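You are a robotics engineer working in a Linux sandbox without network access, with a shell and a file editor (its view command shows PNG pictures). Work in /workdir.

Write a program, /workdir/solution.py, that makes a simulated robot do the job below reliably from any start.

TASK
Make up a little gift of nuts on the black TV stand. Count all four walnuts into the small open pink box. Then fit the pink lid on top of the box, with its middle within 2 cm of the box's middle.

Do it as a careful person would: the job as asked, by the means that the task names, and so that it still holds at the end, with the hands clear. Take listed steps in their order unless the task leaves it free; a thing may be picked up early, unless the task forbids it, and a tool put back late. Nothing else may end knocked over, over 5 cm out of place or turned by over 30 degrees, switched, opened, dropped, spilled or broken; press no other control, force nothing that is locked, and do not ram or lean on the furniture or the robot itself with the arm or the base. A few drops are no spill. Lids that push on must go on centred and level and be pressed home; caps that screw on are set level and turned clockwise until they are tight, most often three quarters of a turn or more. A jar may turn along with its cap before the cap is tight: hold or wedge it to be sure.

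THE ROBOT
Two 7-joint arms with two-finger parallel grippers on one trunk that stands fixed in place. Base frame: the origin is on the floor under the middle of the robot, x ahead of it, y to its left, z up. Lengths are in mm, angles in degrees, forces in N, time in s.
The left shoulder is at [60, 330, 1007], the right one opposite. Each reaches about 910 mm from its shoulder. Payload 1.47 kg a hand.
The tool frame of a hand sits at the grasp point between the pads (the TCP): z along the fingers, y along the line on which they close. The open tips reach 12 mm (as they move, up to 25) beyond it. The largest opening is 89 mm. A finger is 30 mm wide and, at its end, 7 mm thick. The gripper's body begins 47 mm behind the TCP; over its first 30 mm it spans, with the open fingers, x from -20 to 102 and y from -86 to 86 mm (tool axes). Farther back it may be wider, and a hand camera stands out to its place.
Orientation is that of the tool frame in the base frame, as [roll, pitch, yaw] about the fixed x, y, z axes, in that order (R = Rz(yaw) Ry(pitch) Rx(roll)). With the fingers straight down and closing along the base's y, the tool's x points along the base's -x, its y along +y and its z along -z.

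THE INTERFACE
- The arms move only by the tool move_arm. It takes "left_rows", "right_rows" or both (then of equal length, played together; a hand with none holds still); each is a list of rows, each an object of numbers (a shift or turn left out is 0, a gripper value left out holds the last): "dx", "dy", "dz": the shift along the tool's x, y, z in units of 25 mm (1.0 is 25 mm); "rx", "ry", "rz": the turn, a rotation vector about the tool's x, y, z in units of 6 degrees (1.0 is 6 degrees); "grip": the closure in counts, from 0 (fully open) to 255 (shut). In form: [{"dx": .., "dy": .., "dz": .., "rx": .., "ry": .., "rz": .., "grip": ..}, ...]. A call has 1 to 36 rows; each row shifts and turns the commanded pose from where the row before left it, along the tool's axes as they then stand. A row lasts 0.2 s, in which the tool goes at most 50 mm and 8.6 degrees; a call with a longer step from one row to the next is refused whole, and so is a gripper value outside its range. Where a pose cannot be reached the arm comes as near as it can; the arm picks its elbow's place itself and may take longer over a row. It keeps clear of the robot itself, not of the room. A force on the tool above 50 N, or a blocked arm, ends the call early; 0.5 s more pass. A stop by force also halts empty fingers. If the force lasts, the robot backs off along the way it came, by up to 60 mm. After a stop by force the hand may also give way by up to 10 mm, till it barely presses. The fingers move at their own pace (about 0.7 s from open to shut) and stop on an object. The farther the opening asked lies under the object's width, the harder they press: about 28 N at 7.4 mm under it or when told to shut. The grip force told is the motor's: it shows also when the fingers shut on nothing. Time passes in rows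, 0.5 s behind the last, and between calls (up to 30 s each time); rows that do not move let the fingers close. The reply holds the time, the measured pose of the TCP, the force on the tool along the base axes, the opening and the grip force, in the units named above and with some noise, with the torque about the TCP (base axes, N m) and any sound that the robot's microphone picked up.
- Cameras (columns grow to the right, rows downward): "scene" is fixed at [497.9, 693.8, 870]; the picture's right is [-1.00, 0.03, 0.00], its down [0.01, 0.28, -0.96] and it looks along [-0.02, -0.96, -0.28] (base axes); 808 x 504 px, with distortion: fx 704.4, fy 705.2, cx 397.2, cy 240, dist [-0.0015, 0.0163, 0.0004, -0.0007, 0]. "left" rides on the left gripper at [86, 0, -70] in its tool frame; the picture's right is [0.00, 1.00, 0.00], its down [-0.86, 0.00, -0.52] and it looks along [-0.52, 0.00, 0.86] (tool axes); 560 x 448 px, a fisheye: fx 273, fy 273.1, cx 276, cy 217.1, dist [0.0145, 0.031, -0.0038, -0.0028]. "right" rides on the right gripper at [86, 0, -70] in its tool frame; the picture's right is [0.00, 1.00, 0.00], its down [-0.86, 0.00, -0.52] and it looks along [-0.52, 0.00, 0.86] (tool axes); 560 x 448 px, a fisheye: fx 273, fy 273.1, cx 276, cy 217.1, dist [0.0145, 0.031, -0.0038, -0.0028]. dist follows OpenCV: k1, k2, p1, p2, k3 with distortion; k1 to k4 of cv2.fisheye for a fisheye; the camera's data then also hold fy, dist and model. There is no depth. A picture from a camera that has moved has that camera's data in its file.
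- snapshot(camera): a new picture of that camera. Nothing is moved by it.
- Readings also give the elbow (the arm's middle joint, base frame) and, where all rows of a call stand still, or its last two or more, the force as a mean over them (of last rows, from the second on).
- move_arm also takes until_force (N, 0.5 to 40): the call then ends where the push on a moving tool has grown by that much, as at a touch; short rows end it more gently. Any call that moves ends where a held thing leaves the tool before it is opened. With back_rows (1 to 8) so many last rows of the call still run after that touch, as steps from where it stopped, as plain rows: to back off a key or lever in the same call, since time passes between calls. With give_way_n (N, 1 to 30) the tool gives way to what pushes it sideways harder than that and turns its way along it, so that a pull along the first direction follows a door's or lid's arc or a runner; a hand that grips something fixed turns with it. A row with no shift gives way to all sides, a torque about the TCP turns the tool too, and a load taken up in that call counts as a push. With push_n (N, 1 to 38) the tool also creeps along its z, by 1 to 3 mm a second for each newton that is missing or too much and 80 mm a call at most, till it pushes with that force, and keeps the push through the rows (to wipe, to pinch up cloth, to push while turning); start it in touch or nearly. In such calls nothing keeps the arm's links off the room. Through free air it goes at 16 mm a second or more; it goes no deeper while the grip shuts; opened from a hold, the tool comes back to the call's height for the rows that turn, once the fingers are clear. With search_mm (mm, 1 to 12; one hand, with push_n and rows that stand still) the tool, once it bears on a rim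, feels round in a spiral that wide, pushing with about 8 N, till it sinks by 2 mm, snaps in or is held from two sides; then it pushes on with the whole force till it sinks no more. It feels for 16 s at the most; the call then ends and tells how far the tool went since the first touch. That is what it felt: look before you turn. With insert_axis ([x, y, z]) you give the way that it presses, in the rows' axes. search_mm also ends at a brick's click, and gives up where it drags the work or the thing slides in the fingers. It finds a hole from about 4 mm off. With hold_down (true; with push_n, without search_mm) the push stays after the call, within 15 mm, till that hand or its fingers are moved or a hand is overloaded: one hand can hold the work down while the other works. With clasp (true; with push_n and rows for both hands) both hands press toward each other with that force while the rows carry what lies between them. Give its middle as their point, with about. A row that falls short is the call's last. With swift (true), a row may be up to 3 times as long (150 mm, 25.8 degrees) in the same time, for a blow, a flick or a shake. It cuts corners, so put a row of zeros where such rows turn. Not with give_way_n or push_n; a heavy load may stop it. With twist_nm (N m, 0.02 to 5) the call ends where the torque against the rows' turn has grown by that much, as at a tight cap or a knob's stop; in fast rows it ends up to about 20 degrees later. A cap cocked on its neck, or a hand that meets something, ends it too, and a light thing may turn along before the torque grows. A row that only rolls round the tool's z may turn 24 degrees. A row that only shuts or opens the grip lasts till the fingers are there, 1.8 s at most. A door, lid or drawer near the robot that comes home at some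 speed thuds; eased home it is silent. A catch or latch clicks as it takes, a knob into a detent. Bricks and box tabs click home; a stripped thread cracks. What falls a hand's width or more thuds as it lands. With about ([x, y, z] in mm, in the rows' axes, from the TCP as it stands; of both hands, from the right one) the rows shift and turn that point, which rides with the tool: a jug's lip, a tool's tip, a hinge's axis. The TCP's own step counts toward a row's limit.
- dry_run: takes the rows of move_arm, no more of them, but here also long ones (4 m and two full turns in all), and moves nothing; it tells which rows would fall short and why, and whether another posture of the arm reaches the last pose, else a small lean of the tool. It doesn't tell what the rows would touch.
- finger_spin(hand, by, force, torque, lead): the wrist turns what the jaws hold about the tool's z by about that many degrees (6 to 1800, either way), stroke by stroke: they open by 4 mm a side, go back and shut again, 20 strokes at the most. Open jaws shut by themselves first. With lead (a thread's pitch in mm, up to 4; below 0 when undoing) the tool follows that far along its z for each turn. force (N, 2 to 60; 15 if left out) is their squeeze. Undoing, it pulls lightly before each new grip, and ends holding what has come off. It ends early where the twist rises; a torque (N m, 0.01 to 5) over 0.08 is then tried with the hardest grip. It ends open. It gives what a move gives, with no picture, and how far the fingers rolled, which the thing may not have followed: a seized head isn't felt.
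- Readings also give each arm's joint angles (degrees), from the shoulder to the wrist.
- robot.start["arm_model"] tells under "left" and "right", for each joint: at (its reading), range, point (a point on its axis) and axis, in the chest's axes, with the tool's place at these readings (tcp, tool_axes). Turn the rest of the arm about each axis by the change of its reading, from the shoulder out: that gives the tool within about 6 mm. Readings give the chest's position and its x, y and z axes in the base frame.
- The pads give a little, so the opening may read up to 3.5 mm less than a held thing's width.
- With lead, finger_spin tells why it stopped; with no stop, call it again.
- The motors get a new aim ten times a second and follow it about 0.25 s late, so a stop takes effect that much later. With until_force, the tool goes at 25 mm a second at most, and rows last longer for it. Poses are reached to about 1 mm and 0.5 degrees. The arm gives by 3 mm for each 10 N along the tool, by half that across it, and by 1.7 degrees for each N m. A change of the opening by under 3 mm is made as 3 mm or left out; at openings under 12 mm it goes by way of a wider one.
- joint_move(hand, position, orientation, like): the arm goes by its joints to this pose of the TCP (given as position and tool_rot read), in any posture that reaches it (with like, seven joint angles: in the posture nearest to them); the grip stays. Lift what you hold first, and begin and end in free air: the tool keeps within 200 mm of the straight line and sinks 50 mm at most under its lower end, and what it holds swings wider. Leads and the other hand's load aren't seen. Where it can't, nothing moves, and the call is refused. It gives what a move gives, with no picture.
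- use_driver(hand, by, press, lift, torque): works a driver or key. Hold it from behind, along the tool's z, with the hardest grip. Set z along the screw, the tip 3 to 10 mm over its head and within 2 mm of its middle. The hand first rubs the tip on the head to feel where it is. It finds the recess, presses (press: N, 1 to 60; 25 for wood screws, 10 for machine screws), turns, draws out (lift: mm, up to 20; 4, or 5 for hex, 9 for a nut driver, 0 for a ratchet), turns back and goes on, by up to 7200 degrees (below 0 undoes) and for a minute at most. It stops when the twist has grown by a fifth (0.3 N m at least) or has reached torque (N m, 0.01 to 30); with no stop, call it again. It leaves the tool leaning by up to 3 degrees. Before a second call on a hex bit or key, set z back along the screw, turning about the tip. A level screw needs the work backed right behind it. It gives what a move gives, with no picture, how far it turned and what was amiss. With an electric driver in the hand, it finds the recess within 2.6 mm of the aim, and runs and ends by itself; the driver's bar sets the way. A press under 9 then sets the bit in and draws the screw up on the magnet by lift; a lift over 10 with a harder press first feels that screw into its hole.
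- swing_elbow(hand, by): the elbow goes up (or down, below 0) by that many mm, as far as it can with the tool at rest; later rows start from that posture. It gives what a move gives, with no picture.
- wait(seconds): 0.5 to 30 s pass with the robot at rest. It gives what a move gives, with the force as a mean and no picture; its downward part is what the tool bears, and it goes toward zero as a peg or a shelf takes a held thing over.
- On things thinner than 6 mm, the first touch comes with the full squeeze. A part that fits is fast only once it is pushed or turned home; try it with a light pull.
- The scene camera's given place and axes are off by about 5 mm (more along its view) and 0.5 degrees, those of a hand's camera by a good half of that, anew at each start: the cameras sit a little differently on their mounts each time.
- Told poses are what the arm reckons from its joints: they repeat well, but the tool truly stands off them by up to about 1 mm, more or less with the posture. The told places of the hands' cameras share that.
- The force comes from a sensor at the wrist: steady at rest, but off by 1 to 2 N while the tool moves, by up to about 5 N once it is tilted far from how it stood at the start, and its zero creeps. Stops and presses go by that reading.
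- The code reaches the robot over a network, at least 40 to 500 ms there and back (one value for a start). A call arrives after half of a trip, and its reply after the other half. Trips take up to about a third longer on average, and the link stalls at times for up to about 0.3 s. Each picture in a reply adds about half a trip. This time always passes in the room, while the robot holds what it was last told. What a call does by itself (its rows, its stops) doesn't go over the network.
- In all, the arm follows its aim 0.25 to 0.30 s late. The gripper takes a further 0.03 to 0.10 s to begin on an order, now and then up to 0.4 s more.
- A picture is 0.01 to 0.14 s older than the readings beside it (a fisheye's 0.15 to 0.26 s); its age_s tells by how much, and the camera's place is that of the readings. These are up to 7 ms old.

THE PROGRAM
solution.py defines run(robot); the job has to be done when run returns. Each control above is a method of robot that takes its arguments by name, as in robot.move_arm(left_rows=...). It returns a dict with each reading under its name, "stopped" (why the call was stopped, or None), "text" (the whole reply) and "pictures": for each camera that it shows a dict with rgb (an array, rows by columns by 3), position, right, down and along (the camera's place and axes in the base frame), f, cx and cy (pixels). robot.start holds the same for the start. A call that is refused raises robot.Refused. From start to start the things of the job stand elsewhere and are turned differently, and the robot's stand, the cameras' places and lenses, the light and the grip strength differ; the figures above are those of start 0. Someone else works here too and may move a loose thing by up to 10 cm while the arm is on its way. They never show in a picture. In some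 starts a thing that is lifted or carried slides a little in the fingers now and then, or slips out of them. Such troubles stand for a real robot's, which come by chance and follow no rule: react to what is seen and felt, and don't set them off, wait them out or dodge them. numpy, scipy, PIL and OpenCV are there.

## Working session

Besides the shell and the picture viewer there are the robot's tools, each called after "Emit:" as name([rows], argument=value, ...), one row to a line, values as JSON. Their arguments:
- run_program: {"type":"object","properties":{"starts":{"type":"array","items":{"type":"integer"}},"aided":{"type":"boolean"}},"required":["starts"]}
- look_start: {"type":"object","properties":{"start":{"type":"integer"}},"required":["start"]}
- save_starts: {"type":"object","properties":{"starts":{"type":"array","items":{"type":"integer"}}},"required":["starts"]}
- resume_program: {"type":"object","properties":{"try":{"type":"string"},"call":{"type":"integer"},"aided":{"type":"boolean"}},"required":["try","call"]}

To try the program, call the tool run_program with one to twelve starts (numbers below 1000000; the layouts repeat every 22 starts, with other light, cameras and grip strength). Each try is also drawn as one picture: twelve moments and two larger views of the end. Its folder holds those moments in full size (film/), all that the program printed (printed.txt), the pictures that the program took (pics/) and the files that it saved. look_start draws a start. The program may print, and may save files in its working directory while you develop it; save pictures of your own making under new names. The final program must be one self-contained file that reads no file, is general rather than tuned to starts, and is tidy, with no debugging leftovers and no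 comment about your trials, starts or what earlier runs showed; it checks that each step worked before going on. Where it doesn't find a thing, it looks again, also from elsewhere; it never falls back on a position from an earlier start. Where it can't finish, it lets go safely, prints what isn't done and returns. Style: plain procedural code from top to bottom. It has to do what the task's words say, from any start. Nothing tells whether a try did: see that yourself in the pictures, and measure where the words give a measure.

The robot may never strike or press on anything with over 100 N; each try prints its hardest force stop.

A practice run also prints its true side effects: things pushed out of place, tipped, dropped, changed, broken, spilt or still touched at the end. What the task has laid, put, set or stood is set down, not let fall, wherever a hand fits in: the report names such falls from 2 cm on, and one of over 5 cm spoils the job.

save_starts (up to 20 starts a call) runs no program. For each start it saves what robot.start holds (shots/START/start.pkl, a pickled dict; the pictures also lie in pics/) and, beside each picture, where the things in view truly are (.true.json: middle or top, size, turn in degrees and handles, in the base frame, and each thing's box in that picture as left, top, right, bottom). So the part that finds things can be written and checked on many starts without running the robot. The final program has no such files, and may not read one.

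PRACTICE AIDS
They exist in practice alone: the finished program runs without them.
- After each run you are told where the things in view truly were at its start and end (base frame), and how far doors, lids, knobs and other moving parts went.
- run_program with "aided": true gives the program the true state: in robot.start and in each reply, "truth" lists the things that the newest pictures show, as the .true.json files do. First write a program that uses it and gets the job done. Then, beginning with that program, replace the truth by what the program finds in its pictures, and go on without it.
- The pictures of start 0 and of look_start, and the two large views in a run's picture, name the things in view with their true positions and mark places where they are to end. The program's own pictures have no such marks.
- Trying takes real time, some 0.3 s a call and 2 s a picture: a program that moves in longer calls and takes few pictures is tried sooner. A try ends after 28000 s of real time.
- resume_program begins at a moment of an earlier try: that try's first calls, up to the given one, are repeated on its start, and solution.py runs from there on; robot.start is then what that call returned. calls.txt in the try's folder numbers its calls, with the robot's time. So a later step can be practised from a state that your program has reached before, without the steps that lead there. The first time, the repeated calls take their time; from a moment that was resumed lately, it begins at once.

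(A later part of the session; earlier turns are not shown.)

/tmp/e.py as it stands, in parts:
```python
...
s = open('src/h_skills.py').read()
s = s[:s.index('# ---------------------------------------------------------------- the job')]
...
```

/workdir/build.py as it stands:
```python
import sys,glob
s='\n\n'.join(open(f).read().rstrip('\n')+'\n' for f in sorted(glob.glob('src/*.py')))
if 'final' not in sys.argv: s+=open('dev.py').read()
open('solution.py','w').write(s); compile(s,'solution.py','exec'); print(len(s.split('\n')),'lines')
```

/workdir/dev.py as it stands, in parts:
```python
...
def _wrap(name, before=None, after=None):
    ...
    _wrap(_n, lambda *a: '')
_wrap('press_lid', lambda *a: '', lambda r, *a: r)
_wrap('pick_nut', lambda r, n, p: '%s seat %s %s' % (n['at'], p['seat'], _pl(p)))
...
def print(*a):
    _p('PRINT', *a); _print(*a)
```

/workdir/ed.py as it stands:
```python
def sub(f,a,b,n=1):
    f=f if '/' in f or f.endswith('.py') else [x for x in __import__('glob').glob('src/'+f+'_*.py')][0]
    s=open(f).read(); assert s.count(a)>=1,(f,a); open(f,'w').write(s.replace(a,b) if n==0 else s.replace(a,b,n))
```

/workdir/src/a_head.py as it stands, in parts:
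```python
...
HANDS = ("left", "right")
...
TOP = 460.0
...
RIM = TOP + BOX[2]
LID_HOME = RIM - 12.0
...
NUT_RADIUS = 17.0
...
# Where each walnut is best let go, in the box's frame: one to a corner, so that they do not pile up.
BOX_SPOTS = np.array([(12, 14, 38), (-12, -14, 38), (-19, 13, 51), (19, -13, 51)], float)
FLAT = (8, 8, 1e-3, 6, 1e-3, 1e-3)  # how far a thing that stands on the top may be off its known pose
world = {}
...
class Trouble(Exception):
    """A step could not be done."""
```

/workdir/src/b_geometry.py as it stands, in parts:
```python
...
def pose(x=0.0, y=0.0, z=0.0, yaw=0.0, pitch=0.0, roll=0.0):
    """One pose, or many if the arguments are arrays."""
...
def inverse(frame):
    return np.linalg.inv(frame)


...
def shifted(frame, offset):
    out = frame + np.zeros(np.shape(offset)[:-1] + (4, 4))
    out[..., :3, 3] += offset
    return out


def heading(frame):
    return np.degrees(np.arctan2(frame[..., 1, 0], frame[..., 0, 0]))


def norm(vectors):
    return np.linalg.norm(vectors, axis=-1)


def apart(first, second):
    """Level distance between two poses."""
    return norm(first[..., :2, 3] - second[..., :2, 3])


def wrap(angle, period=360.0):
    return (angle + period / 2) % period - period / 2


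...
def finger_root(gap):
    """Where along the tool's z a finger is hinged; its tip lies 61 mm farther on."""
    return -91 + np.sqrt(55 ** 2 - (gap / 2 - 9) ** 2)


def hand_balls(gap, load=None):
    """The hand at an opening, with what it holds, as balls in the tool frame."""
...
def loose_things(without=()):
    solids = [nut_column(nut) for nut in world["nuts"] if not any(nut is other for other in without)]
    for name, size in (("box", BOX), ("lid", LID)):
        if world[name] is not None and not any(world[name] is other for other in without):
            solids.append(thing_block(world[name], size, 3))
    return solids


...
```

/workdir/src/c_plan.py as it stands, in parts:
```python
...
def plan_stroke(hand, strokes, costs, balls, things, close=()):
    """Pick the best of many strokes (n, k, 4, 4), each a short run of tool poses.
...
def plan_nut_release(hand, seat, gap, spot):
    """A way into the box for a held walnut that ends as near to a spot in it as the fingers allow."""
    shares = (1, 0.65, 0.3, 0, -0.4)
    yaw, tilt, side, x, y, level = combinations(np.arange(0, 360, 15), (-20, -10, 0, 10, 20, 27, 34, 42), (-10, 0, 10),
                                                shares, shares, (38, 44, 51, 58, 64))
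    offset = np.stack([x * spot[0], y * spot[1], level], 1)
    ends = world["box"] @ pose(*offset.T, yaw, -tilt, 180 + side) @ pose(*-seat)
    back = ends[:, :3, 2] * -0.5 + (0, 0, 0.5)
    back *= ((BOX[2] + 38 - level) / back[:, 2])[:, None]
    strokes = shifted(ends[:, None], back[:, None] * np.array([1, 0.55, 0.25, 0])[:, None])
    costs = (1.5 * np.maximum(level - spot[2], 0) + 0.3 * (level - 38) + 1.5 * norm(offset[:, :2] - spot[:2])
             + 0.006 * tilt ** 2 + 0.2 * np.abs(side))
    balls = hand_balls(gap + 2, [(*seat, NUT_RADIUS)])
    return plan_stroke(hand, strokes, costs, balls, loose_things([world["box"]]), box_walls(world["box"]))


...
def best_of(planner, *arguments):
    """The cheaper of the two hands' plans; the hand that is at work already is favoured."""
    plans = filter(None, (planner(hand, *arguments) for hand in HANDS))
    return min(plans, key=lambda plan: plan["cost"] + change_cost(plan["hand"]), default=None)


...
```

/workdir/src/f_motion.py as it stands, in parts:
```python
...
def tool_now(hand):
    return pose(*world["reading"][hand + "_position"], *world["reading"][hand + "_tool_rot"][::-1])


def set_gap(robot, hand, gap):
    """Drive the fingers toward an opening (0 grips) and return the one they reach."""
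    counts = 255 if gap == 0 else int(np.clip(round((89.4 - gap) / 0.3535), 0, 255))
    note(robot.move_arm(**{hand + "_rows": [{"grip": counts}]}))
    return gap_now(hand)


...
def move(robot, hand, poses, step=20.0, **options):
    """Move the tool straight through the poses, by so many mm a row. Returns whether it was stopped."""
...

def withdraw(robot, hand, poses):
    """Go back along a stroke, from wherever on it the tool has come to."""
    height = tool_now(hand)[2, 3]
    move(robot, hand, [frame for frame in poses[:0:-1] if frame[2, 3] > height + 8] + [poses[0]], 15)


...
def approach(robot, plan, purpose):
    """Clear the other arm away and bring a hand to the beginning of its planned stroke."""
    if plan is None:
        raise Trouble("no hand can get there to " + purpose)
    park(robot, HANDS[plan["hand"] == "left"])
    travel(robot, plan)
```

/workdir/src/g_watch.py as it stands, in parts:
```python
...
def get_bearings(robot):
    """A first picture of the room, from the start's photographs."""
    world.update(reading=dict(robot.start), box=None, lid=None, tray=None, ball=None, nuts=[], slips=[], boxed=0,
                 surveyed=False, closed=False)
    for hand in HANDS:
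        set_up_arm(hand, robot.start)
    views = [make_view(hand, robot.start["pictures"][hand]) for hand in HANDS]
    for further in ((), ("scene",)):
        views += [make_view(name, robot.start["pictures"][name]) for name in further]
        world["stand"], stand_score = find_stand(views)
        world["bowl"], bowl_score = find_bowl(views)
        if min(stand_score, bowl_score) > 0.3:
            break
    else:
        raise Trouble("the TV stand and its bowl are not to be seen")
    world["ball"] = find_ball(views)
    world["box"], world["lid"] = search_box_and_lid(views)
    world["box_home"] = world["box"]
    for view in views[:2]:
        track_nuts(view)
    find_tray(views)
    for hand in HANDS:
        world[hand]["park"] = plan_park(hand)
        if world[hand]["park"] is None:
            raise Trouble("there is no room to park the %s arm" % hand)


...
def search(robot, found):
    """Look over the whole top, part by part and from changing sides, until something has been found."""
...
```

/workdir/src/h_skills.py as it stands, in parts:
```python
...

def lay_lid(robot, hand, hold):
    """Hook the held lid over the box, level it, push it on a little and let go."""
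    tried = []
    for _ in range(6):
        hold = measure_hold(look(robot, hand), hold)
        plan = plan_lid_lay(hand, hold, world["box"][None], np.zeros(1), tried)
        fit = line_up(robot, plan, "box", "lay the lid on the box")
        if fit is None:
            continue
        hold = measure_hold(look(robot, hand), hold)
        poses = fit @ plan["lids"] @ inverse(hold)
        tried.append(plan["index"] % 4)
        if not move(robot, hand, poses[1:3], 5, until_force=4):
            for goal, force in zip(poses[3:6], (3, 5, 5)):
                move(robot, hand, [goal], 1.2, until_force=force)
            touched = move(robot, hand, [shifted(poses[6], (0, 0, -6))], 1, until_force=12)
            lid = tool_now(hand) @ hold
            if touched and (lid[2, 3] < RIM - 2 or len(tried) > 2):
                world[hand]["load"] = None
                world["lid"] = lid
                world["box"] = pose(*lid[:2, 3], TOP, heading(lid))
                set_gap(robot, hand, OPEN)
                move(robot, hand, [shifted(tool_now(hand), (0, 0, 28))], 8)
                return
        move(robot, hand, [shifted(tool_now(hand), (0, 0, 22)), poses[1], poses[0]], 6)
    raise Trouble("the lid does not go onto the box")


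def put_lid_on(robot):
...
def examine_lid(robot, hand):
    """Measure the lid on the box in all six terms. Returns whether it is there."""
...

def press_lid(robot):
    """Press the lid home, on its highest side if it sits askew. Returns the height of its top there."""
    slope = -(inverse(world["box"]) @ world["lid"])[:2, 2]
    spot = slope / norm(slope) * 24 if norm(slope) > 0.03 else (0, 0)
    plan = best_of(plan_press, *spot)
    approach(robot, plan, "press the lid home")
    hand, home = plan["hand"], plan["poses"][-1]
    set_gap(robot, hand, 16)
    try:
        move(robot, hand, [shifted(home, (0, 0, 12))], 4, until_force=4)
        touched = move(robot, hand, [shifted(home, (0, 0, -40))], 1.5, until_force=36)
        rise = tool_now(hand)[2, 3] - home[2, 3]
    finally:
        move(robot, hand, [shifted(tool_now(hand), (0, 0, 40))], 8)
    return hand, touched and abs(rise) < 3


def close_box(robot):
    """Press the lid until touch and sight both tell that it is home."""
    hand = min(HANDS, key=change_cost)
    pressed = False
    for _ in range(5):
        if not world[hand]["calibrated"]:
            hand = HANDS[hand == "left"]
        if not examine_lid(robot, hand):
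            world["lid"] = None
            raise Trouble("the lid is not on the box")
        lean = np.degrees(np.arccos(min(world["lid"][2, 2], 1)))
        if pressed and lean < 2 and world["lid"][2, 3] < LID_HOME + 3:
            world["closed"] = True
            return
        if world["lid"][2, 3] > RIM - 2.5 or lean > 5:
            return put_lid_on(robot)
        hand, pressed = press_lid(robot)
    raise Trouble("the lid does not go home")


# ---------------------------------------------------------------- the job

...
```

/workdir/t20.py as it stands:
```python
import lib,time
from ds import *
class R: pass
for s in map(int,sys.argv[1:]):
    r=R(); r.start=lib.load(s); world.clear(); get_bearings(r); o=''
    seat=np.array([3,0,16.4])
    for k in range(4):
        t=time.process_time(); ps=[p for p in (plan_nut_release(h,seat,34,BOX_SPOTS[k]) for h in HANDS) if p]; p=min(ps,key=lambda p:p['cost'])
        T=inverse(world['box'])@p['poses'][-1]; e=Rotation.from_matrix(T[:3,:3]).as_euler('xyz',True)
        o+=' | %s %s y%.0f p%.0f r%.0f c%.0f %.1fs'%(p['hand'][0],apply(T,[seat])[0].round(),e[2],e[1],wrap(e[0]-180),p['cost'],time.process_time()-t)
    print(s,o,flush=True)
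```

```bash
cd /workdir && cat > boxlog.py <<'E'
import sys,re,glob
for a in sys.argv[1:]:
  for d in sorted(glob.glob('runs/'+a+'*')):
    o=[]; last=None
    for l in open(d+'/log.txt'):
        m=re.search(r'track box .* TRUE \[(.*?), (.*?), (.*?)\] y(\S+)',l) or re.search(r'box TRUE \[(.*?), (.*?), (.*?)\] y(\S+)',l)
        if m:
            c=tuple(round(float(x)) for x in m.groups())
            if last and c!=last and max(abs(x-y) for x,y in zip(c,last))>1: o.append('[%+d %+d %+d°]'%(c[0]-last[0],c[1]-last[1],c[3]-last[3])); last=c
            last=last or c
        m=re.search(r'> (box_nut|slide_box|drag_lid|lay_lid|press_lid|put_down|search|calibrate)',l)
        if m: o.append(m.group(1).replace('box_nut','\n   nut'))
        m=re.search(r'approach put a walnut.*cost (\d+) end \(\S+ \S+ (\S+) \| y\S+ p(\S+) r(\S+)\)',l)
        if m: o.append('z%s p%s r%s'%m.groups()[1:])
        m=re.search(r'move True (3|6|9|12|15|36) want .*? at \(\S+ \S+ (\S+)',l)
        if m: o.append('STOP%s@%s'%m.groups())
        if 'PRINT' in l: o.append('"'+l.split('PRINT')[1].strip()[:34]+'"')
    print(d,' '.join(o))
E
python boxlog.py 012 | cut -c1-330
```

```text
runs/012_start1 calibrate 
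   nut z514.4 p-0.0 r-180.0 
   nut z514.4 p0.0 r180.0 STOP3@522.6 z527.4 p-0.0 r180.0 [-3 -10 +9°] 
   nut z527.2 p0.0 r-170.0 z520.4 p0.0 r-180.0 [-15 -5 +2°] z514.4 p-0.0 r180.0 STOP9@527.2 [-4 +4 +2°] calibrate 
   nut z526.0 p-10.0 r-170.0 STOP3@528.9 "Setback: the lid is not where it w" lay_lid STOP12@553.0 [-1 +7 +2°] press_lid STOP36@564.8 [+2 -1 +0°] "Done: the walnuts are in the box a"
runs/012_start10 calibrate 
   nut z520.2 p-0.0 r-170.0 [-3 +1 -1°] [-4 +2 +0°] 
   nut z514.4 p0.0 r180.0 
   nut z527.2 p0.0 r-170.0 STOP3@529.2 z527.2 p0.0 r170.0 [+2 -8 +8°] z514.4 p0.0 r180.0 STOP9@523.5 
   nut z519.2 p-10.0 r180.0 STOP3@524.8 [-1 +0 +2°] drag_lid STOP3@504.5 lay_lid [-49 +26 +0°] [+25 -18 +9°] "Setback: the box is not where it w" put_down [+26 -119 -46°] search "Setback: the box or its lid is not" search drag_lid "Setback: the lid lies where no han" drag_lid "Setback: the lid lies where no han" drag_lid "Setbac
runs/012_start4 calibrate 
   nut z514.4 p-0.0 r180.0 
   nut z514.4 p-0.0 r180.0 [-3 +1 +0°] 
   nut z527.2 p0.0 r170.0 [+4 -28 -20°] 
   nut z519.2 p-10.0 r-180.0 STOP3@524.6 [-2 +1 +0°] lay_lid STOP12@554.4 [+6 +0 +0°] press_lid STOP36@565.1 [+4 -1 +0°] "Done: the walnuts are in the box a"
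runs/012_start5 calibrate 
   nut z526.9 p-10.0 r-170.0 [+1 +4 -1°] 
   nut z519.4 p20.0 r180.0 
   nut z527.7 p20.0 r180.0 [-1 -4 +0°] calibrate 
   nut z531.3 p-20.0 r-170.0 [-2 -2 +0°] "Setback: the lid is not where it w" lay_lid STOP12@555.5 [+3 -5 +0°] press_lid STOP36@568.8 [+11 -4 +0°] "Done: the walnuts are in the box a"
runs/012_start6 calibrate 
   nut z514.4 p0.0 r180.0 
   nut z514.4 p0.0 r180.0 [-2 +1 -1°] 
   nut z527.2 p-0.0 r-170.0 z527.2 p-0.0 r170.0 [-12 -6 -7°] z514.4 p-0.0 r-180.0 STOP9@518.8 [-2 +0 +0°] calibrate 
   nut z528.1 p20.0 r-170.0 "Setback: the fingers missed the li" "Setback: the lid is not where it w" lay_lid STOP12@543.1 [+5 +5 +0°] press_lid STOP36@564.9 [+9 -4 +0°] "Done: the walnuts are in the box a"
runs/012_start7 calibrate 
   nut z514.4 p-0.0 r-180.0 
   nut z514.4 p-0.0 r-180.0 STOP3@519.4 
   nut z527.2 p0.0 r170.0 [-12 +1 -2°] calibrate 
   nut z526.0 p-10.0 r-170.0 [+2 +2 +1°] drag_lid "Setback: the fingertips missed the" drag_lid "Setback: the lid is not where it w" lay_lid STOP12@559.7 [+5 +1 +0°] press_lid STOP36@565.3 [+0 -2 +0°] "Done: the walnuts are in the box a"
runs/012_start8 calibrate 
   nut z533.2 p-20.0 r-170.0 
   nut z532.4 p-27.0 r170.0 [-17 -13 -2°] 
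   nut z534.0 p20.0 r170.0 
   nut z531.3 p-20.0 r-170.0 [-2 +1 +1°] "Setback: the fingers missed the li" "Setback: the lid is not where it w" drag_lid STOP3@500.5 lay_lid STOP12@554.7 [+1 +5 +0°] press_lid STOP36@571.5 [+11 -3 +0°] press_lid STOP36@569.3 [+9 -7 +0°] "Done: the walnuts are in the box a"
runs/012_start9 calibrate 
   nut z514.4 p0.0 r-180.0 
   nut z514.4 p-0.0 r-180.0 
   nut z527.2 p0.0 r170.0 [-9 +4 +357°] 
   nut z526.2 p-10.0 r-180.0 [+1 -3 -1°] lay_lid STOP12@553.4 [+4 +5 +0°] press_lid STOP36@564.9 [+12 +0 +0°] "Done: the walnuts are in the box a"
```

```bash
cd /workdir && for s in 4 1; do n=$(grep -n "> box_nut" runs/012_start$s/log.txt | sed -n 3p | cut -d: -f1); tail -n +$n runs/012_start$s/log.txt | grep -v "plan_route\|track_nuts\|track lid" | cut -c1-150 | head -$((s==4?12:24)); echo; done
```

```text
 162.5   > box_nut left
 162.5     > approach put a walnut into the box left cost 24 end (561.2 198.3 527.2 | y-28.5 p0.0 r170.0)
 171.4     = look #17 (564.1 203.3 590.0 | y-28.6 p-0.2 r169.9) 
 171.4     = track box True (546.7 207.7 460.0 | y149.8 p-0.0 r0.0) TRUE [548.0, 207.0, 498.0] y-29.0 t0 
 176.3     = move False 3 want [560.5 198.4 527.2] at (559.7 198.1 528.3 | y-30.1 p0.3 r170.0) F [0.0, 0.1, 0.3] gap 33.2  
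 177.7     = look #18 (559.6 198.0 528.4 | y-30.1 p0.3 r169.9) 
 177.7     = track box True (545.8 206.1 460.0 | y149.5 p-0.0 r0.0) TRUE [548.0, 206.0, 498.0] y-30.0 t0 
 179.5     = set_gap 39 -> 38.5 
 181.5     = move False  want [563.3 203.2 590.2] at (563.9 203.1 590.2 | y-30.1 p-0.2 r169.9) F [0.0, -0.2, -0.9] gap 38.5  
 183.0     = set_gap 16 -> 16.5 
 184.3   = look #19 (563.0 203.6 590.0 | y-30.1 p-0.2 r169.9) 
 184.3   = track box True (550.3 178.4 460.0 | y130.8 p-0.0 r-0.0) TRUE [552.0, 179.0, 498.0] y-49.0 t0 

 163.9   > box_nut left
 163.9     > approach put a walnut into the box left cost 27 end (510.3 174.1 527.2 | y55.8 p0.0 r-170.0)
 172.1     = look #18 (514.8 170.7 590.0 | y55.9 p-0.2 r-170.2) 
 172.1     = track box True (520.3 187.0 460.0 | y55.9 p0.0 r0.0) TRUE [520.0, 188.0, 498.0] y56.0 t0 
 176.4     = move False 3 want [510.3 174.2 527.2] at (510.6 174.0 527.4 | y55.9 p0.4 r-170.1) F [-0.2, -0.4, -0.4] gap 34.6  
 177.5     = look #19 (510.4 174.0 527.6 | y55.9 p0.3 r-170.1) 
 177.5     = track box True (519.1 186.7 460.0 | y55.5 p0.0 r0.0) TRUE [520.0, 188.0, 498.0] y56.0 t0 
 178.9     = set_gap 41 -> 40.0 
 180.8     = move False  want [514.9 171.1 590.2] at (514.0 170.6 589.2 | y55.8 p-0.1 r-170.2) F [-0.5, 0.0, -1.6] gap 40.0  
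 182.1     = set_gap 16 -> 32.4 
 182.1     > approach put a walnut into the box left cost 25 end (527.7 199.2 520.4 | y55.5 p0.0 r-180.0)
 188.9     = look #20 (528.0 198.8 590.5 | y55.7 p-0.1 r-179.9) 
 188.9     = track box False (519.1 186.7 460.0 | y55.5 p0.0 r0.0) TRUE [505.0, 183.0, 498.0] y58.0 t0 
 188.9     > approach have a look left cost 4 end (487.0 175.0 656.3 | y20.0 p-30.0 r180.0)
 192.4     = look #21 (487.1 174.4 656.8 | y20.2 p-30.2 r-179.9) 
 192.4     = track box True (505.6 182.1 460.0 | y57.7 p-0.0 r0.0) TRUE [505.0, 183.0, 498.0] y58.0 t0 
 192.4     > approach put a walnut into the box left cost 25 end (497.0 187.5 514.4 | y147.7 p-0.0 r180.0)
 201.1     = look #22 (497.3 187.0 590.5 | y147.8 p0.0 r180.0) 
 201.1     = track box True (505.5 182.1 460.0 | y57.9 p-0.0 r-0.0) TRUE [505.0, 183.0, 498.0] y58.0 t0 
 205.8     = move True 9 want [496.9 187.5 514.4] at (496.9 187.4 527.2 | y147.8 p0.1 r180.0) F [-0.2, 0.3, -0.3] gap 32.4 stopped in row 19 (left han
 206.8     = move False  want [496.9 187.4 528.7] at (496.9 187.7 529.5 | y147.8 p0.1 r180.0) F [0.0, 0.5, -0.4] gap 32.4  
 207.9     = look #23 (496.8 187.7 529.4 | y147.8 p0.0 r180.0) 
 207.9     = track box True (502.8 185.7 460.0 | y60.1 p-0.0 r-0.0) TRUE [501.0, 187.0, 498.0] y60.0 t0 
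 209.2     = set_gap 38 -> 38.5 
```

```bash
cd /workdir && cat > /tmp/e.py <<'E'
from ed import sub
sub('c', '''    balls = hand_balls(gap + 2, [(*seat, NUT_RADIUS)])
    return plan_stroke(hand, strokes, costs, balls, loose_things([world["box"]]), box_walls''',
'''    opened = hand_balls(gap + 10)  # the fingers' ends must not jam between the walls as they let go
    balls = np.vstack([hand_balls(gap + 2, [(*seat, NUT_RADIUS)]), opened[opened[:, 2] > finger_root(gap) + 20]])
    return plan_stroke(hand, strokes, costs, balls, loose_things([world["box"]]), box_walls''')
sub('a', '''[(12, 14, 38), (-12, -14, 38), (-19, 13, 51), (19, -13, 51)]''', '''[(9, 14, 38), (-9, -14, 38), (-9, 14, 51), (9, -14, 51)]''')
sub('f', '''def set_gap(robot''', '''def bearing(hand):
    return world["reading"][hand + "_wrist_force"][2]


def set_gap(robot''')
sub('f', '''def withdraw(robot''', '''def push_down(robot, hand, force, depth):
    """Press straight down with a force, sinking by the depth at most, and ease off again.

    The arm yields sideways under load, so every step also steers back to the spot. Returns whether the tool bore on
    something.
    """
    start, idle = tool_now(hand)[:3, 3], bearing(hand)
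    ordered = np.zeros(3)
    for _ in range(24):
        missing, gone = force - (bearing(hand) - idle), tool_now(hand)[:3, 3] - start
        if missing < 1 or gone[2] < -depth:
            break
        step = np.append(-gone[:2], -np.clip(0.5 * missing, 1.5, 5))
        ordered += step
        if move(robot, hand, [shifted(tool_now(hand), step)], 2.5):
            return True
    move(robot, hand, [shifted(tool_now(hand), tool_now(hand)[:3, 3] - start - ordered)], 4)
    return missing < force / 2


def withdraw(robot''')
sub('h', '''            touched = move(robot, hand, [shifted(poses[6], (0, 0, -6))], 1, until_force=12)
            lid = tool_now(hand) @ hold
            if touched and (lid[2, 3] < RIM - 2 or len(tried) > 2):
                world[hand]["load"] = None
                world["lid"] = lid
                world["box"] = pose(*lid[:2, 3], TOP, heading(lid))
                set_gap''', '''            if push_down(robot, hand, 12, tool_now(hand)[2, 3] - poses[6, 2, 3] + 5):
                world[hand]["load"] = None
                place_lid(tool_now(hand) @ hold)
                set_gap''')
sub('h', '''def lay_lid(robot, hand, hold):
    """Hook the held lid over the box, level it, push it on a little and let go."""
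    tried = []
''', '''def place_lid(lid):
    """Note where the lid lies; one that has sunk over the rim also tells where the box stands."""
    world["lid"] = lid
    if LID_HOME - 6 < lid[2, 3] < RIM - 3 and lean(lid) < 6:
        world["box"] = pose(*lid[:2, 3], TOP, heading(lid))


def lay_lid(robot, hand, hold):
    """Hook the held lid over the box, level it, push it on a little and let go."""
    tried = world["corners"]
''')
sub('g', '''nuts=[], slips=[], boxed=0,
                 surveyed''', '''nuts=[], slips=[], corners=[],
                 boxed=0, surveyed''')
sub('b', '''def norm(vectors):''', '''def lean(frame):
    return np.degrees(np.arccos(np.clip(frame[..., 2, 2], -1, 1)))


def norm(vectors):''')
sub('h', '''                world["lid"] = lid
                if lid[2, 3] < RIM - 2.5:
                    world["box"] = pose(*lid[:2, 3], TOP, heading(lid))
                return True''', '''                place_lid(lid)
                return True''')
s = open('src/h_skills.py').read()
a = s.index('def press_lid(robot):'); b = s.index('# ---------------------------------------------------------------- the job')
s = s[:a] + '''def press_lid(robot):
    """Press on the lid, on its highest side if it sits askew. Returns whether it felt home."""
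    slope = -(inverse(world["box"]) @ world["lid"])[:2, 2]
    spot = slope / norm(slope) * 24 if norm(slope) > 0.03 else (0, 0)
    plan = best_of(plan_press, *spot)
    approach(robot, plan, "press the lid home")
    hand, home = plan["hand"], plan["poses"][-1]
    set_gap(robot, hand, 16)
    try:
        move(robot, hand, [shifted(home, (0, 0, -4))], 3, until_force=3)
        pressed = push_down(robot, hand, 37, tool_now(hand)[2, 3] - home[2, 3] + 5)
        return pressed and abs(tool_now(hand)[2, 3] - home[2, 3]) < 3.5
    finally:
        move(robot, hand, [shifted(tool_now(hand), (0, 0, 40))], 8)


def close_box(robot):
    """Press the lid until touch and sight both tell that it is home; one that only lies on the rim is laid anew."""
    felt_home = False
    for presses in range(5):
        if not examine_lid(robot, min(HANDS, key=lambda hand: (not world[hand]["calibrated"], world[hand]["parked"]))):
            world["lid"] = None
            raise Trouble("the lid is not on the box")
        lid, box = world["lid"], world["box"]
        if lean(lid) < 2 and lid[2, 3] < LID_HOME + (3 if felt_home else 1.5 if presses > 1 else -6):
            world["closed"] = True
            return
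        askew = apart(lid, box) > 12 or abs(wrap(heading(lid) - heading(box), 180)) > 8 or lean(lid) > 8
        if askew or presses > 1 and lid[2, 3] > RIM - 3:
            put_lid_on(robot)
            return
        felt_home = press_lid(robot)
    raise Trouble("the lid does not go home")


''' + s[b:]
open('src/h_skills.py','w').write(s)
d = open('dev.py').read()
d = d.replace("_wrap('press_lid'", "_wrap('push_down', lambda r, h, f, d: '%s %.1f' % (f, d), lambda r, *a: r)\n_wrap('press_lid'")
open('dev.py','w').write(d)
E
python /tmp/e.py && python build.py && python t20.py 0 2 3 8 5 16
```

```text
1812 lines
0  | l [-0. 14. 38.] y90 p0 r0 c17 3.9s | l [ 0. -9. 38.] y90 p0 r0 c19 3.5s | l [-6. 14. 51.] y90 p0 r10 c15 3.2s | l [ 0. -9. 38.] y90 p0 r0 c19 3.2s
2  | l [ 6. -6. 58.] y-90 p-34 r10 c94 1.8s | l [ -0. -14.  58.] y-90 p-42 r0 c81 1.7s | l [ 4.  0. 64.] y-90 p-34 r10 c82 1.8s | l [  6. -14.  58.] y-90 p-34 r10 c54 1.6s
3  | l [ 0.  4. 44.] y90 p20 r0 c48 3.2s | l [ 0. -9. 44.] y90 p20 r0 c44 3.2s | l [-6.  9. 51.] y90 p20 r10 c32 3.0s | l [  6. -14.  51.] y-90 p-20 r10 c25 2.8s
8  | l [ 6.  9. 58.] y90 p20 r-10 c72 1.0s | l [ 0. -4. 58.] y-90 p-34 r0 c84 1.0s | l [ 4.  4. 58.] y-90 p-20 r10 c62 1.1s | l [ 6. -9. 58.] y-90 p-27 r10 c55 0.9s
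5  | l [ 0.  4. 44.] y90 p20 r0 c47 2.4s | l [ 0. -9. 44.] y90 p20 r0 c44 2.2s | l [ 0.  9. 51.] y90 p20 r0 c36 2.6s | l [  6. -14.  51.] y-90 p-20 r10 c23 2.3s
16  | l [ 6.  9. 51.] y90 p20 r-10 c47 2.3s | l [ 0. -9. 51.] y-90 p-20 r-0 c53 2.1s | l [-6.  9. 51.] y90 p20 r10 c35 2.4s | l [  6. -14.  51.] y-90 p-20 r10 c25 2.0s
```

Emit:
run_program(starts=[10,12,13,14,15,16,17,18,19,20,21,4], aided=true)

```text
start 10: the program ran to its end; ended at 322 s after 211 calls; force stops 0; side effects: none; picture: runs/013_start10/film.png
truly, at the start (base frame, mm): walnut middle [470.0, -290.0, 487.0], turned 180.0 degrees; bead box middle [608.0, 83.0, 498.0], turned 142.0 degrees; walnut middle [430.0, -240.0, 487.0], turned 180.0 degrees; walnut middle [500.0, -220.0, 487.0], turned 180.0 degrees; walnut middle [487.0, -163.0, 487.0], turned -176.0 degrees; bead box lid middle [687.0, -48.0, 468.0], turned 113.0 degrees; pedestal bowl middle [487.0, -420.0, 537.0], turned -114.0 degrees; glass paperweight middle [370.0, -384.0, 491.0], turned -114.0 degrees; tablet case middle [470.0, -226.0, 466.0], turned -106.0 degrees; old telephone handset middle [370.0, -510.0, 504.0], turned -102.0 degrees; slim telephone middle [370.0, -510.0, 475.0], turned -102.0 degrees
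truly, at the end (base frame, mm): bead box middle [615.0, 82.0, 498.0], turned 143.0 degrees; bead box lid middle [616.0, 82.0, 532.0], turned 143.0 degrees; old telephone handset middle [370.0, -510.0, 504.0], turned -102.0 degrees; pedestal bowl middle [487.0, -420.0, 537.0], turned -114.0 degrees; glass paperweight middle [370.0, -384.0, 491.0], turned -114.0 degrees
truly, parts that move: disc tray slides from 0 (shut) to 135 (open) mm: 0 at the start, 0 to 0 on the way, 0 at the end
Done: the walnuts are in the box and the lid is pressed home.

start 12: the program ran to its end; ended at 306 s after 187 calls; force stops 0; side effects: none; picture: runs/013_start12/film.png
truly, at the start (base frame, mm): walnut middle [679.0, -85.0, 487.0], turned -135.0 degrees; bead box middle [543.0, 236.0, 498.0], turned 66.0 degrees; walnut middle [615.0, -78.0, 487.0], turned -135.0 degrees; walnut middle [651.0, -14.0, 487.0], turned -135.0 degrees; walnut middle [578.0, -6.0, 487.0], turned -111.0 degrees; bead box lid middle [695.0, 224.0, 468.0], turned 21.0 degrees; glass paperweight middle [674.0, -222.0, 491.0], turned -69.0 degrees; pedestal bowl middle [783.0, -164.0, 537.0], turned -69.0 degrees; tablet case middle [633.0, -39.0, 466.0], turned -61.0 degrees; old telephone handset middle [764.0, -310.0, 504.0], turned -57.0 degrees
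truly, at the end (base frame, mm): bead box middle [543.0, 244.0, 498.0], turned 66.0 degrees; bead box lid middle [543.0, 244.0, 532.0], turned 66.0 degrees; small photo frame middle [215.0, 594.0, 1096.0], turned -45.0 degrees
truly, parts that move: disc tray slides from 0 (shut) to 135 (open) mm: 0 at the start, 0 to 0 on the way, 0 at the end
Setback: the lid is not where it was.
Done: the walnuts are in the box and the lid is pressed home.

start 13: the program ran to its end; ended at 345 s after 225 calls; force stops 0; side effects: none; picture: runs/013_start13/film.png
truly, at the start (base frame, mm): walnut middle [643.0, -49.0, 487.0], turned -135.0 degrees; bead box middle [649.0, 171.0, 498.0], turned -55.0 degrees; walnut middle [580.0, -42.0, 487.0], turned -135.0 degrees; walnut middle [615.0, 21.0, 487.0], turned -135.0 degrees; walnut middle [559.0, 35.0, 487.0], turned -135.0 degrees; bead box lid middle [565.0, 311.0, 468.0], turned 156.0 degrees; pedestal bowl middle [747.0, -129.0, 537.0], turned -69.0 degrees; glass paperweight middle [639.0, -186.0, 491.0], turned -69.0 degrees; old telephone handset middle [729.0, -275.0, 504.0], turned -57.0 degrees; slim telephone middle [729.0, -275.0, 475.0], turned -57.0 degrees; tablet case middle [598.0, -4.0, 466.0], turned -61.0 degrees
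truly, at the end (base frame, mm): bead box middle [657.0, 168.0, 498.0], turned -55.0 degrees; bead box lid middle [658.0, 168.0, 532.0], turned 125.0 degrees; small photo frame middle [180.0, 629.0, 1096.0], turned -45.0 degrees; keepsake plaque middle [55.0, 689.0, 1094.0], turned -49.0 degrees
truly, parts that move: disc player play button slides from 0 (shut) to 2 (open) mm: -0 at the start, -0 to -0 on the way, -0 at the end; disc player eject button slides from 0 (shut) to 2 (open) mm: -0 at the start, -0 to -0 on the way, -0 at the end
Setback: a thing slipped out of the fingers.
Done: the walnuts are in the box and the lid is pressed home.

start 14: the program ran to its end; ended at 387 s after 256 calls; force stops 0; side effects: none; picture: runs/013_start14/film.png
truly, at the start (base frame, mm): walnut middle [714.0, -49.0, 487.0], turned -135.0 degrees; bead box middle [570.0, 211.0, 498.0], turned -154.0 degrees; walnut middle [651.0, -42.0, 487.0], turned -135.0 degrees; walnut middle [686.0, 21.0, 487.0], turned -135.0 degrees; walnut middle [639.0, 45.0, 487.0], turned 19.0 degrees; bead box lid middle [687.0, 304.0, 468.0], turned 75.0 degrees; pedestal bowl middle [818.0, -129.0, 537.0], turned -69.0 degrees; glass paperweight middle [710.0, -186.0, 491.0], turned -69.0 degrees; tablet case middle [669.0, -4.0, 466.0], turned -61.0 degrees; old telephone handset middle [799.0, -275.0, 504.0], turned -57.0 degrees; slim telephone middle [799.0, -275.0, 475.0], turned -57.0 degrees
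truly, at the end (base frame, mm): bead box middle [573.0, 214.0, 498.0], turned -154.0 degrees; bead box lid middle [574.0, 214.0, 532.0], turned 26.0 degrees; small photo frame middle [250.0, 629.0, 1096.0], turned -45.0 degrees; keepsake plaque middle [126.0, 689.0, 1094.0], turned -49.0 degrees
truly, parts that move: disc player eject button slides from 0 (shut) to 2 (open) mm: -0 at the start, -0 to -0 on the way, -0 at the end; disc tray slides from 0 (shut) to 135 (open) mm: 0 at the start, 0 to 0 on the way, 0 at the end
Setback: the walnut is not between the fingers.
Setback: the walnut is not between the fingers.
Setback: the walnut is not between the fingers.
Setback: the fingers missed the lid.
Setback: the lid is not where it was.
Done: the walnuts are in the box and the lid is pressed home.

start 15: the program ran to its end; ended at 385 s after 225 calls; force stops 0; side effects: none; picture: runs/013_start15/film.png
truly, at the start (base frame, mm): walnut middle [679.0, -155.0, 487.0], turned -135.0 degrees; bead box middle [655.0, 230.0, 498.0], turned 22.0 degrees; walnut middle [615.0, -148.0, 487.0], turned -135.0 degrees; walnut middle [651.0, -85.0, 487.0], turned -135.0 degrees; walnut middle [590.0, -102.0, 487.0], turned 136.0 degrees; bead box lid middle [528.0, 134.0, 468.0], turned 159.0 degrees; glass paperweight middle [674.0, -292.0, 491.0], turned -69.0 degrees; pedestal bowl middle [783.0, -235.0, 537.0], turned -69.0 degrees; old telephone handset middle [764.0, -381.0, 504.0], turned -57.0 degrees; tablet case middle [633.0, -110.0, 466.0], turned -61.0 degrees; slim telephone middle [764.0, -381.0, 475.0], turned -57.0 degrees
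truly, at the end (base frame, mm): bead box middle [660.0, 235.0, 498.0], turned 23.0 degrees; bead box lid middle [661.0, 236.0, 532.0], turned -157.0 degrees
truly, parts that move: disc tray slides from 0 (shut) to 135 (open) mm: 0 at the start, 0 to 0 on the way, 0 at the end; disc player play button slides from 0 (shut) to 2 (open) mm: -0 at the start, -0 to -0 on the way, -0 at the end; disc player eject button slides from 0 (shut) to 2 (open) mm: -0 at the start, -0 to -0 on the way, -0 at the end
Done: the walnuts are in the box and the lid is pressed home.

start 16: the program ran to its end; ended at 374 s after 257 calls; force stops 0; side effects: none; picture: runs/013_start16/film.png
truly, at the start (base frame, mm): walnut middle [679.0, -155.0, 487.0], turned -135.0 degrees; bead box middle [686.0, 51.0, 498.0], turned -93.0 degrees; walnut middle [615.0, -148.0, 487.0], turned -135.0 degrees; walnut middle [651.0, -85.0, 487.0], turned -135.0 degrees; walnut middle [594.0, -71.0, 487.0], turned -135.0 degrees; bead box lid middle [602.0, 157.0, 468.0], turned -127.0 degrees; glass paperweight middle [674.0, -292.0, 491.0], turned -69.0 degrees; pedestal bowl middle [783.0, -235.0, 537.0], turned -69.0 degrees; old telephone handset middle [764.0, -381.0, 504.0], turned -57.0 degrees; tablet case middle [633.0, -110.0, 466.0], turned -61.0 degrees; slim telephone middle [764.0, -381.0, 475.0], turned -57.0 degrees
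truly, at the end (base frame, mm): bead box middle [663.0, 44.0, 498.0], turned -108.0 degrees; bead box lid middle [664.0, 43.0, 532.0], turned -108.0 degrees; small photo frame middle [215.0, 523.0, 1096.0], turned -45.0 degrees
truly, parts that move: disc tray slides from 0 (shut) to 135 (open) mm: 0 at the start, 0 to 0 on the way, 0 at the end
Done: the walnuts are in the box and the lid is pressed home.

start 17: the program ran to its end; ended at 381 s after 220 calls; force stops 0; side effects: none; picture: runs/013_start17/film.png
truly, at the start (base frame, mm): walnut middle [643.0, -120.0, 487.0], turned -135.0 degrees; bead box middle [496.0, 162.0, 498.0], turned 95.0 degrees; walnut middle [580.0, -113.0, 487.0], turned -135.0 degrees; walnut middle [615.0, -49.0, 487.0], turned -135.0 degrees; walnut middle [549.0, -29.0, 487.0], turned 147.0 degrees; bead box lid middle [579.0, 244.0, 468.0], turned 43.0 degrees; glass paperweight middle [639.0, -257.0, 491.0], turned -69.0 degrees; tablet case middle [598.0, -75.0, 466.0], turned -61.0 degrees; pedestal bowl middle [747.0, -200.0, 537.0], turned -69.0 degrees; old telephone handset middle [729.0, -346.0, 504.0], turned -57.0 degrees; slim telephone middle [729.0, -346.0, 475.0], turned -57.0 degrees
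truly, at the end (base frame, mm): bead box middle [491.0, 162.0, 498.0], turned 93.0 degrees; bead box lid middle [491.0, 161.0, 532.0], turned 94.0 degrees
truly, parts that move: disc tray slides from 0 (shut) to 135 (open) mm: 0 at the start, 0 to 0 on the way, 0 at the end
Setback: the fingers missed the lid.
Setback: the lid is not where it was.
Done: the walnuts are in the box and the lid is pressed home.

start 18: the program ran to its end; ended at 336 s after 214 calls; force stops 0; side effects: none; picture: runs/013_start18/film.png
truly, at the start (base frame, mm): walnut middle [643.0, -120.0, 487.0], turned -135.0 degrees; bead box middle [620.0, 172.0, 498.0], turned 127.0 degrees; walnut middle [580.0, -113.0, 487.0], turned -135.0 degrees; walnut middle [615.0, -49.0, 487.0], turned -135.0 degrees; walnut middle [538.0, -40.0, 487.0], turned -114.0 degrees; bead box lid middle [499.0, 221.0, 468.0], turned -95.0 degrees; glass paperweight middle [639.0, -257.0, 491.0], turned -69.0 degrees; pedestal bowl middle [747.0, -199.0, 537.0], turned -69.0 degrees; tablet case middle [598.0, -75.0, 466.0], turned -61.0 degrees; old telephone handset middle [729.0, -346.0, 504.0], turned -57.0 degrees; slim telephone middle [729.0, -346.0, 475.0], turned -57.0 degrees
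truly, at the end (base frame, mm): bead box middle [630.0, 167.0, 498.0], turned 127.0 degrees; bead box lid middle [631.0, 167.0, 532.0], turned 127.0 degrees; small photo frame middle [180.0, 559.0, 1096.0], turned -45.0 degrees
truly, parts that move: disc tray slides from 0 (shut) to 135 (open) mm: 0 at the start, 0 to 0 on the way, 0 at the end
Done: the walnuts are in the box and the lid is pressed home.

start 19: the program ran to its end; ended at 373 s after 219 calls; force stops 0; side effects: none; picture: runs/013_start19/film.png
truly, at the start (base frame, mm): walnut middle [643.0, -120.0, 487.0], turned -135.0 degrees; bead box middle [651.0, 92.0, 498.0], turned 51.0 degrees; walnut middle [580.0, -113.0, 487.0], turned -135.0 degrees; walnut middle [615.0, -49.0, 487.0], turned -135.0 degrees; walnut middle [568.0, -26.0, 487.0], turned 67.0 degrees; bead box lid middle [519.0, 72.0, 468.0], turned 140.0 degrees; pedestal bowl middle [747.0, -199.0, 537.0], turned -69.0 degrees; glass paperweight middle [639.0, -257.0, 491.0], turned -69.0 degrees; old telephone handset middle [729.0, -346.0, 504.0], turned -57.0 degrees; slim telephone middle [729.0, -346.0, 475.0], turned -57.0 degrees; tablet case middle [598.0, -75.0, 466.0], turned -61.0 degrees
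truly, at the end (base frame, mm): bead box middle [655.0, 97.0, 498.0], turned 51.0 degrees; bead box lid middle [656.0, 97.0, 532.0], turned -129.0 degrees; small photo frame middle [180.0, 559.0, 1096.0], turned -45.0 degrees
truly, parts that move: disc tray slides from 0 (shut) to 135 (open) mm: 0 at the start, 0 to 0 on the way, 0 at the end; disc player eject button slides from 0 (shut) to 2 (open) mm: -0 at the start, -0 to -0 on the way, -0 at the end
Setback: the lid is not where it was.
Done: the walnuts are in the box and the lid is pressed home.

start 20: the program ran to its end; ended at 368 s after 186 calls; force stops 0; side effects: none; picture: runs/013_start20/film.png
truly, at the start (base frame, mm): walnut middle [643.0, -120.0, 487.0], turned -135.0 degrees; bead box middle [486.0, 236.0, 498.0], turned -58.0 degrees; walnut middle [580.0, -113.0, 487.0], turned -135.0 degrees; walnut middle [615.0, -49.0, 487.0], turned -135.0 degrees; walnut middle [569.0, -15.0, 487.0], turned 32.0 degrees; bead box lid middle [683.0, 164.0, 468.0], turned -10.0 degrees; glass paperweight middle [639.0, -257.0, 491.0], turned -69.0 degrees; pedestal bowl middle [747.0, -199.0, 537.0], turned -69.0 degrees; old telephone handset middle [729.0, -346.0, 504.0], turned -57.0 degrees; tablet case middle [598.0, -75.0, 466.0], turned -61.0 degrees; slim telephone middle [729.0, -346.0, 475.0], turned -57.0 degrees
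truly, at the end (base frame, mm): bead box middle [487.0, 244.0, 498.0], turned -58.0 degrees; bead box lid middle [487.0, 244.0, 532.0], turned 122.0 degrees; small photo frame middle [180.0, 559.0, 1096.0], turned -45.0 degrees
truly, parts that move: disc tray slides from 0 (shut) to 135 (open) mm: 0 at the start, 0 to 0 on the way, 0 at the end
Done: the walnuts are in the box and the lid is pressed home.

start 21: the program ran to its end; ended at 401 s after 216 calls; force stops 0; side effects: none; picture: runs/013_start21/film.png
truly, at the start (base frame, mm): walnut middle [420.0, -340.0, 487.0], turned 180.0 degrees; bead box middle [534.0, -91.0, 498.0], turned 16.0 degrees; walnut middle [380.0, -290.0, 487.0], turned 180.0 degrees; walnut middle [450.0, -270.0, 487.0], turned 180.0 degrees; walnut middle [452.0, -218.0, 487.0], turned -45.0 degrees; bead box lid middle [673.0, -89.0, 468.0], turned 10.0 degrees; pedestal bowl middle [437.0, -470.0, 537.0], turned -114.0 degrees; glass paperweight middle [320.0, -434.0, 491.0], turned -114.0 degrees; tablet case middle [420.0, -276.0, 466.0], turned -106.0 degrees; old telephone handset middle [320.0, -560.0, 504.0], turned -102.0 degrees; slim telephone middle [320.0, -560.0, 475.0], turned -102.0 degrees
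truly, at the end (base frame, mm): walnut middle [548.0, -111.0, 501.0], turned 46.0 degrees; bead box middle [541.0, -101.0, 498.0], turned 20.0 degrees; walnut middle [527.0, -89.0, 480.0], turned 166.0 degrees; walnut middle [526.0, -121.0, 479.0], turned -16.0 degrees; walnut middle [560.0, -92.0, 479.0], turned 71.0 degrees; bead box lid middle [542.0, -100.0, 532.0], turned 20.0 degrees; small photo frame middle [572.0, 468.0, 1096.0], turned -90.0 degrees; pedestal bowl middle [437.0, -470.0, 537.0], turned -114.0 degrees; glass paperweight middle [320.0, -434.0, 491.0], turned -114.0 degrees; old telephone handset middle [320.0, -560.0, 504.0], turned -102.0 degrees
truly, parts that move: disc tray slides from 0 (shut) to 135 (open) mm: 0 at the start, 0 to 0 on the way, 0 at the end
Done: the walnuts are in the box and the lid is pressed home.

start 4: the program ran to its end; ended at 344 s after 198 calls; force stops 0; side effects: none; picture: runs/013_start4/film.png
truly, at the start (base frame, mm): walnut middle [679.0, -14.0, 487.0], turned -135.0 degrees; bead box middle [551.0, 206.0, 498.0], turned -29.0 degrees; walnut middle [615.0, -7.0, 487.0], turned -135.0 degrees; walnut middle [651.0, 57.0, 487.0], turned -135.0 degrees; walnut middle [590.0, 81.0, 487.0], turned 172.0 degrees; bead box lid middle [688.0, 279.0, 468.0], turned -33.0 degrees; glass paperweight middle [674.0, -151.0, 491.0], turned -69.0 degrees; old telephone handset middle [764.0, -240.0, 504.0], turned -57.0 degrees; pedestal bowl middle [783.0, -93.0, 537.0], turned -69.0 degrees; slim telephone middle [764.0, -240.0, 475.0], turned -57.0 degrees; tablet case middle [633.0, 31.0, 466.0], turned -61.0 degrees
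truly, at the end (base frame, mm): bead box middle [548.0, 210.0, 498.0], turned -27.0 degrees; bead box lid middle [548.0, 211.0, 532.0], turned -27.0 degrees
truly, parts that move: disc tray slides from 0 (shut) to 135 (open) mm: 0 at the start, 0 to 0 on the way, 0 at the end; disc player play button slides from 0 (shut) to 2 (open) mm: -0 at the start, -0 to -0 on the way, -0 at the end
Done: the walnuts are in the box and the lid is pressed home.
```

```bash
cd /workdir; python boxlog.py 013 | tr -d '\n' | sed 's/runs\//\n/g; s/   nut/ N/g; s/ p-\?0.0//g; s/ r-\?180.0//g; s/calibrate/cal/g; s/"Done[^"]*"//g; s/Setback: //g' | cut -c1-420; echo; grep -B8 -A14 "PRINT Setback: a thing" runs/013_start13/log.txt | grep -v plan_route | cut -c1-220
```

```text
013_start10 cal  N z514.4 [-2 +1 -1°]  N z514.4  N z527.2 r170.0  N z527.2 r-170.0 [+2 -2 +1°] [-3 +3 +1°] drag_lid STOP3@504.6 lay_lid [+6 +0 +0°] press_lid STOP3@565.2 [+4 -3 +0°] 
013_start12 cal  N z514.4  N z514.4  N z527.2 r-170.0  N z527.9 p10.0 r-170.0 STOP3@529.2 [-2 +1 -1°] "the lid is not where it w" lay_lid [-1 +7 +1°] press_lid STOP3@565.0 [+3 +0 +0°] 
013_start13 cal  N z519.4 p20.0  N z519.4 p20.0 STOP3@524.7 z526.2 p20.0 r-170.0  N z527.5 p20.0 r-170.0  N z523.1 p-27.0 lay_lid "a thing slipped out of th" search lay_lid [+5 -1 +0°] press_lid STOP3@570.0 [+3 -2 +0°] 
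013_start14 cal  N z514.4  N z514.4  N z527.2 r-170.0 [-2 -1 +0°] cal "the walnut is not between" "the walnut is not between" "the walnut is not between"  N z535.1 p20.0 r-170.0 "the fingers missed the li" "the lid is not where it w" lay_lid [+2 +6 +0°] press_lid STOP3@565.3 [+3 -2 +0°] 
013_start15 cal  N z532.4 p-27.0 r170.0  N z538.6 p-27.0  N z540.0 p20.0 r170.0 cal put_down STOP3@503.3  N z533.2 p20.0 r170.0 lay_lid [+2 +5 +1°] press_lid STOP3@569.7 [+3 +0 +0°] 
013_start16 cal  N z519.4 p-20.0  N z519.4 p-20.0 [-1 +2 +0°]  N z527.5 p20.0 r-170.0 cal  N z523.1 p-27.0 [-1 -2 +1°] slide_box [-27 -6 -16°] drag_lid STOP3@504.0 lay_lid [+2 -3 +0°] press_lid STOP3@569.5 [+4 +2 +0°] 
013_start17 cal  N z514.4 [-1 -2 -1°]  N z514.4  N z527.3 p10.0 r-170.0 STOP3@528.1 [-3 -2 -2°] [+0 -2 +1°]  N z527.2 r-170.0 [+0 +2 +0°] cal "the fingers missed the li" "the lid is not where it w" lay_lid [-3 +4 +1°] press_lid STOP3@565.5 [+2 +0 -1°] 
013_start18 cal  N z519.4 p-20.0  N z519.4 p-20.0 z519.4 p-20.0 STOP3@522.6 z526.9 p-10.0 r170.0 [+2 -2 +0°]  N z527.8 p20.0 r-170.0  N z524.7 p20.0 lay_lid [+5 -2 +0°] press_lid STOP3@571.4 [+3 -1 +0°] 
013_start19 cal  N z526.2 p-20.0 r-170.0  N z524.6 p-34.0  N z527.5 p20.0 r170.0 [+0 +2 +0°]  N z524.7 p20.0 STOP3@550.9 z530.9 p-27.0 r-170.0 STOP6@553.1 z524.0 p-34.0 STOP9@528.8 [+2 -2 +1°] "the lid is not where it w" lay_lid [+0 +5 -1°] press_lid STOP3@572.7 [+2 +0 +0°] 
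013_start20 cal  N z514.4 [-2 +2 -1°]  N z514.4  N z520.4 STOP3@526.2  N z527.2 r-170.0 STOP3@527.1 [-1 +3 +1°] lay_lid [+1 +5 +0°] press_lid STOP3@565.2 [+3 -2 +0°] 
013_start21 cal  N z514.4  N z514.4 [-1 -10 +4°]  N z514.4 STOP3@518.5 cal  N z526.2 p-10.0 lay_lid [+6 -1 +0°] press_lid STOP3@574.4 [+2 +1 +0°] 
013_start4 cal  N z514.4  N z514.4 [-2 +1 +0°]  N z527.4 STOP3@527.9  N z527.2 r-170.0 STOP3@531.1 [-1 -2 +0°] [-3 +2 +1°] lay_lid [-2 +5 +1°] press_lid STOP3@565.6 [+5 -2 +0°] 

 237.5       = fit_block 1 views share 1.00 worst 1.00 doubt 0.22 
 237.5     = measure_hold (-9.9 0.6 24.5 | y-0.1 p-37.0 r179.9) lid (545.7 317.5 523.1 | y-23.9 p0.0 r-0.1)  TRUE [545.0, 318.0, 531.0] y156.0 t0 
 237.5     > approach lay the lid on the box left cost 10 end (651.2 175.5 549.6 | y-55.4 p-37.0 r-179.8)
 240.2       SOUND heard: thud
 241.5     ! approach Trouble('a thing slipped out of the fingers')
 241.5   ! lay_lid Trouble('a thing slipped out of the fingers')
 241.5 ! put_lid_on Trouble('a thing slipped out of the fingers')
 241.5 PRINT Setback: a thing slipped out of the fingers.
 241.5 > search 
 241.5   > approach have a look left cost 8 end (583.5 169.9 640.8 | y-60.0 p-45.0 r180.0)
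 243.8   = look #28 (583.7 170.0 641.1 | y-59.7 p-44.9 r179.7) 
 243.8   = track box True (649.1 170.0 460.0 | y125.4 p-0.0 r-0.0) TRUE [649.0, 171.0, 498.0] y-55.0 t0 
 243.8   = track lid False None TRUE [561.0, 223.0, 468.0] y124.0 t0 
 243.8   = track_nuts  inbox 1 
 243.8   > approach have a look left cost 16 end (510.0 366.9 641.7 | y20.0 p-30.0 r180.0)
 247.8   = look #29 (510.0 367.0 641.9 | y19.8 p-30.1 r-179.9) 
 247.8   = track box True (649.1 170.0 460.0 | y125.4 p-0.0 r-0.0) TRUE [649.0, 171.0, 498.0] y-55.0 t0 
 247.8   = track lid True (561.1 219.4 460.0 | y123.2 p-0.0 r-0.0) TRUE [561.0, 223.0, 468.0] y124.0 t0 
 247.8   = track_nuts  inbox 1 
 247.8 > put_lid_on 
```

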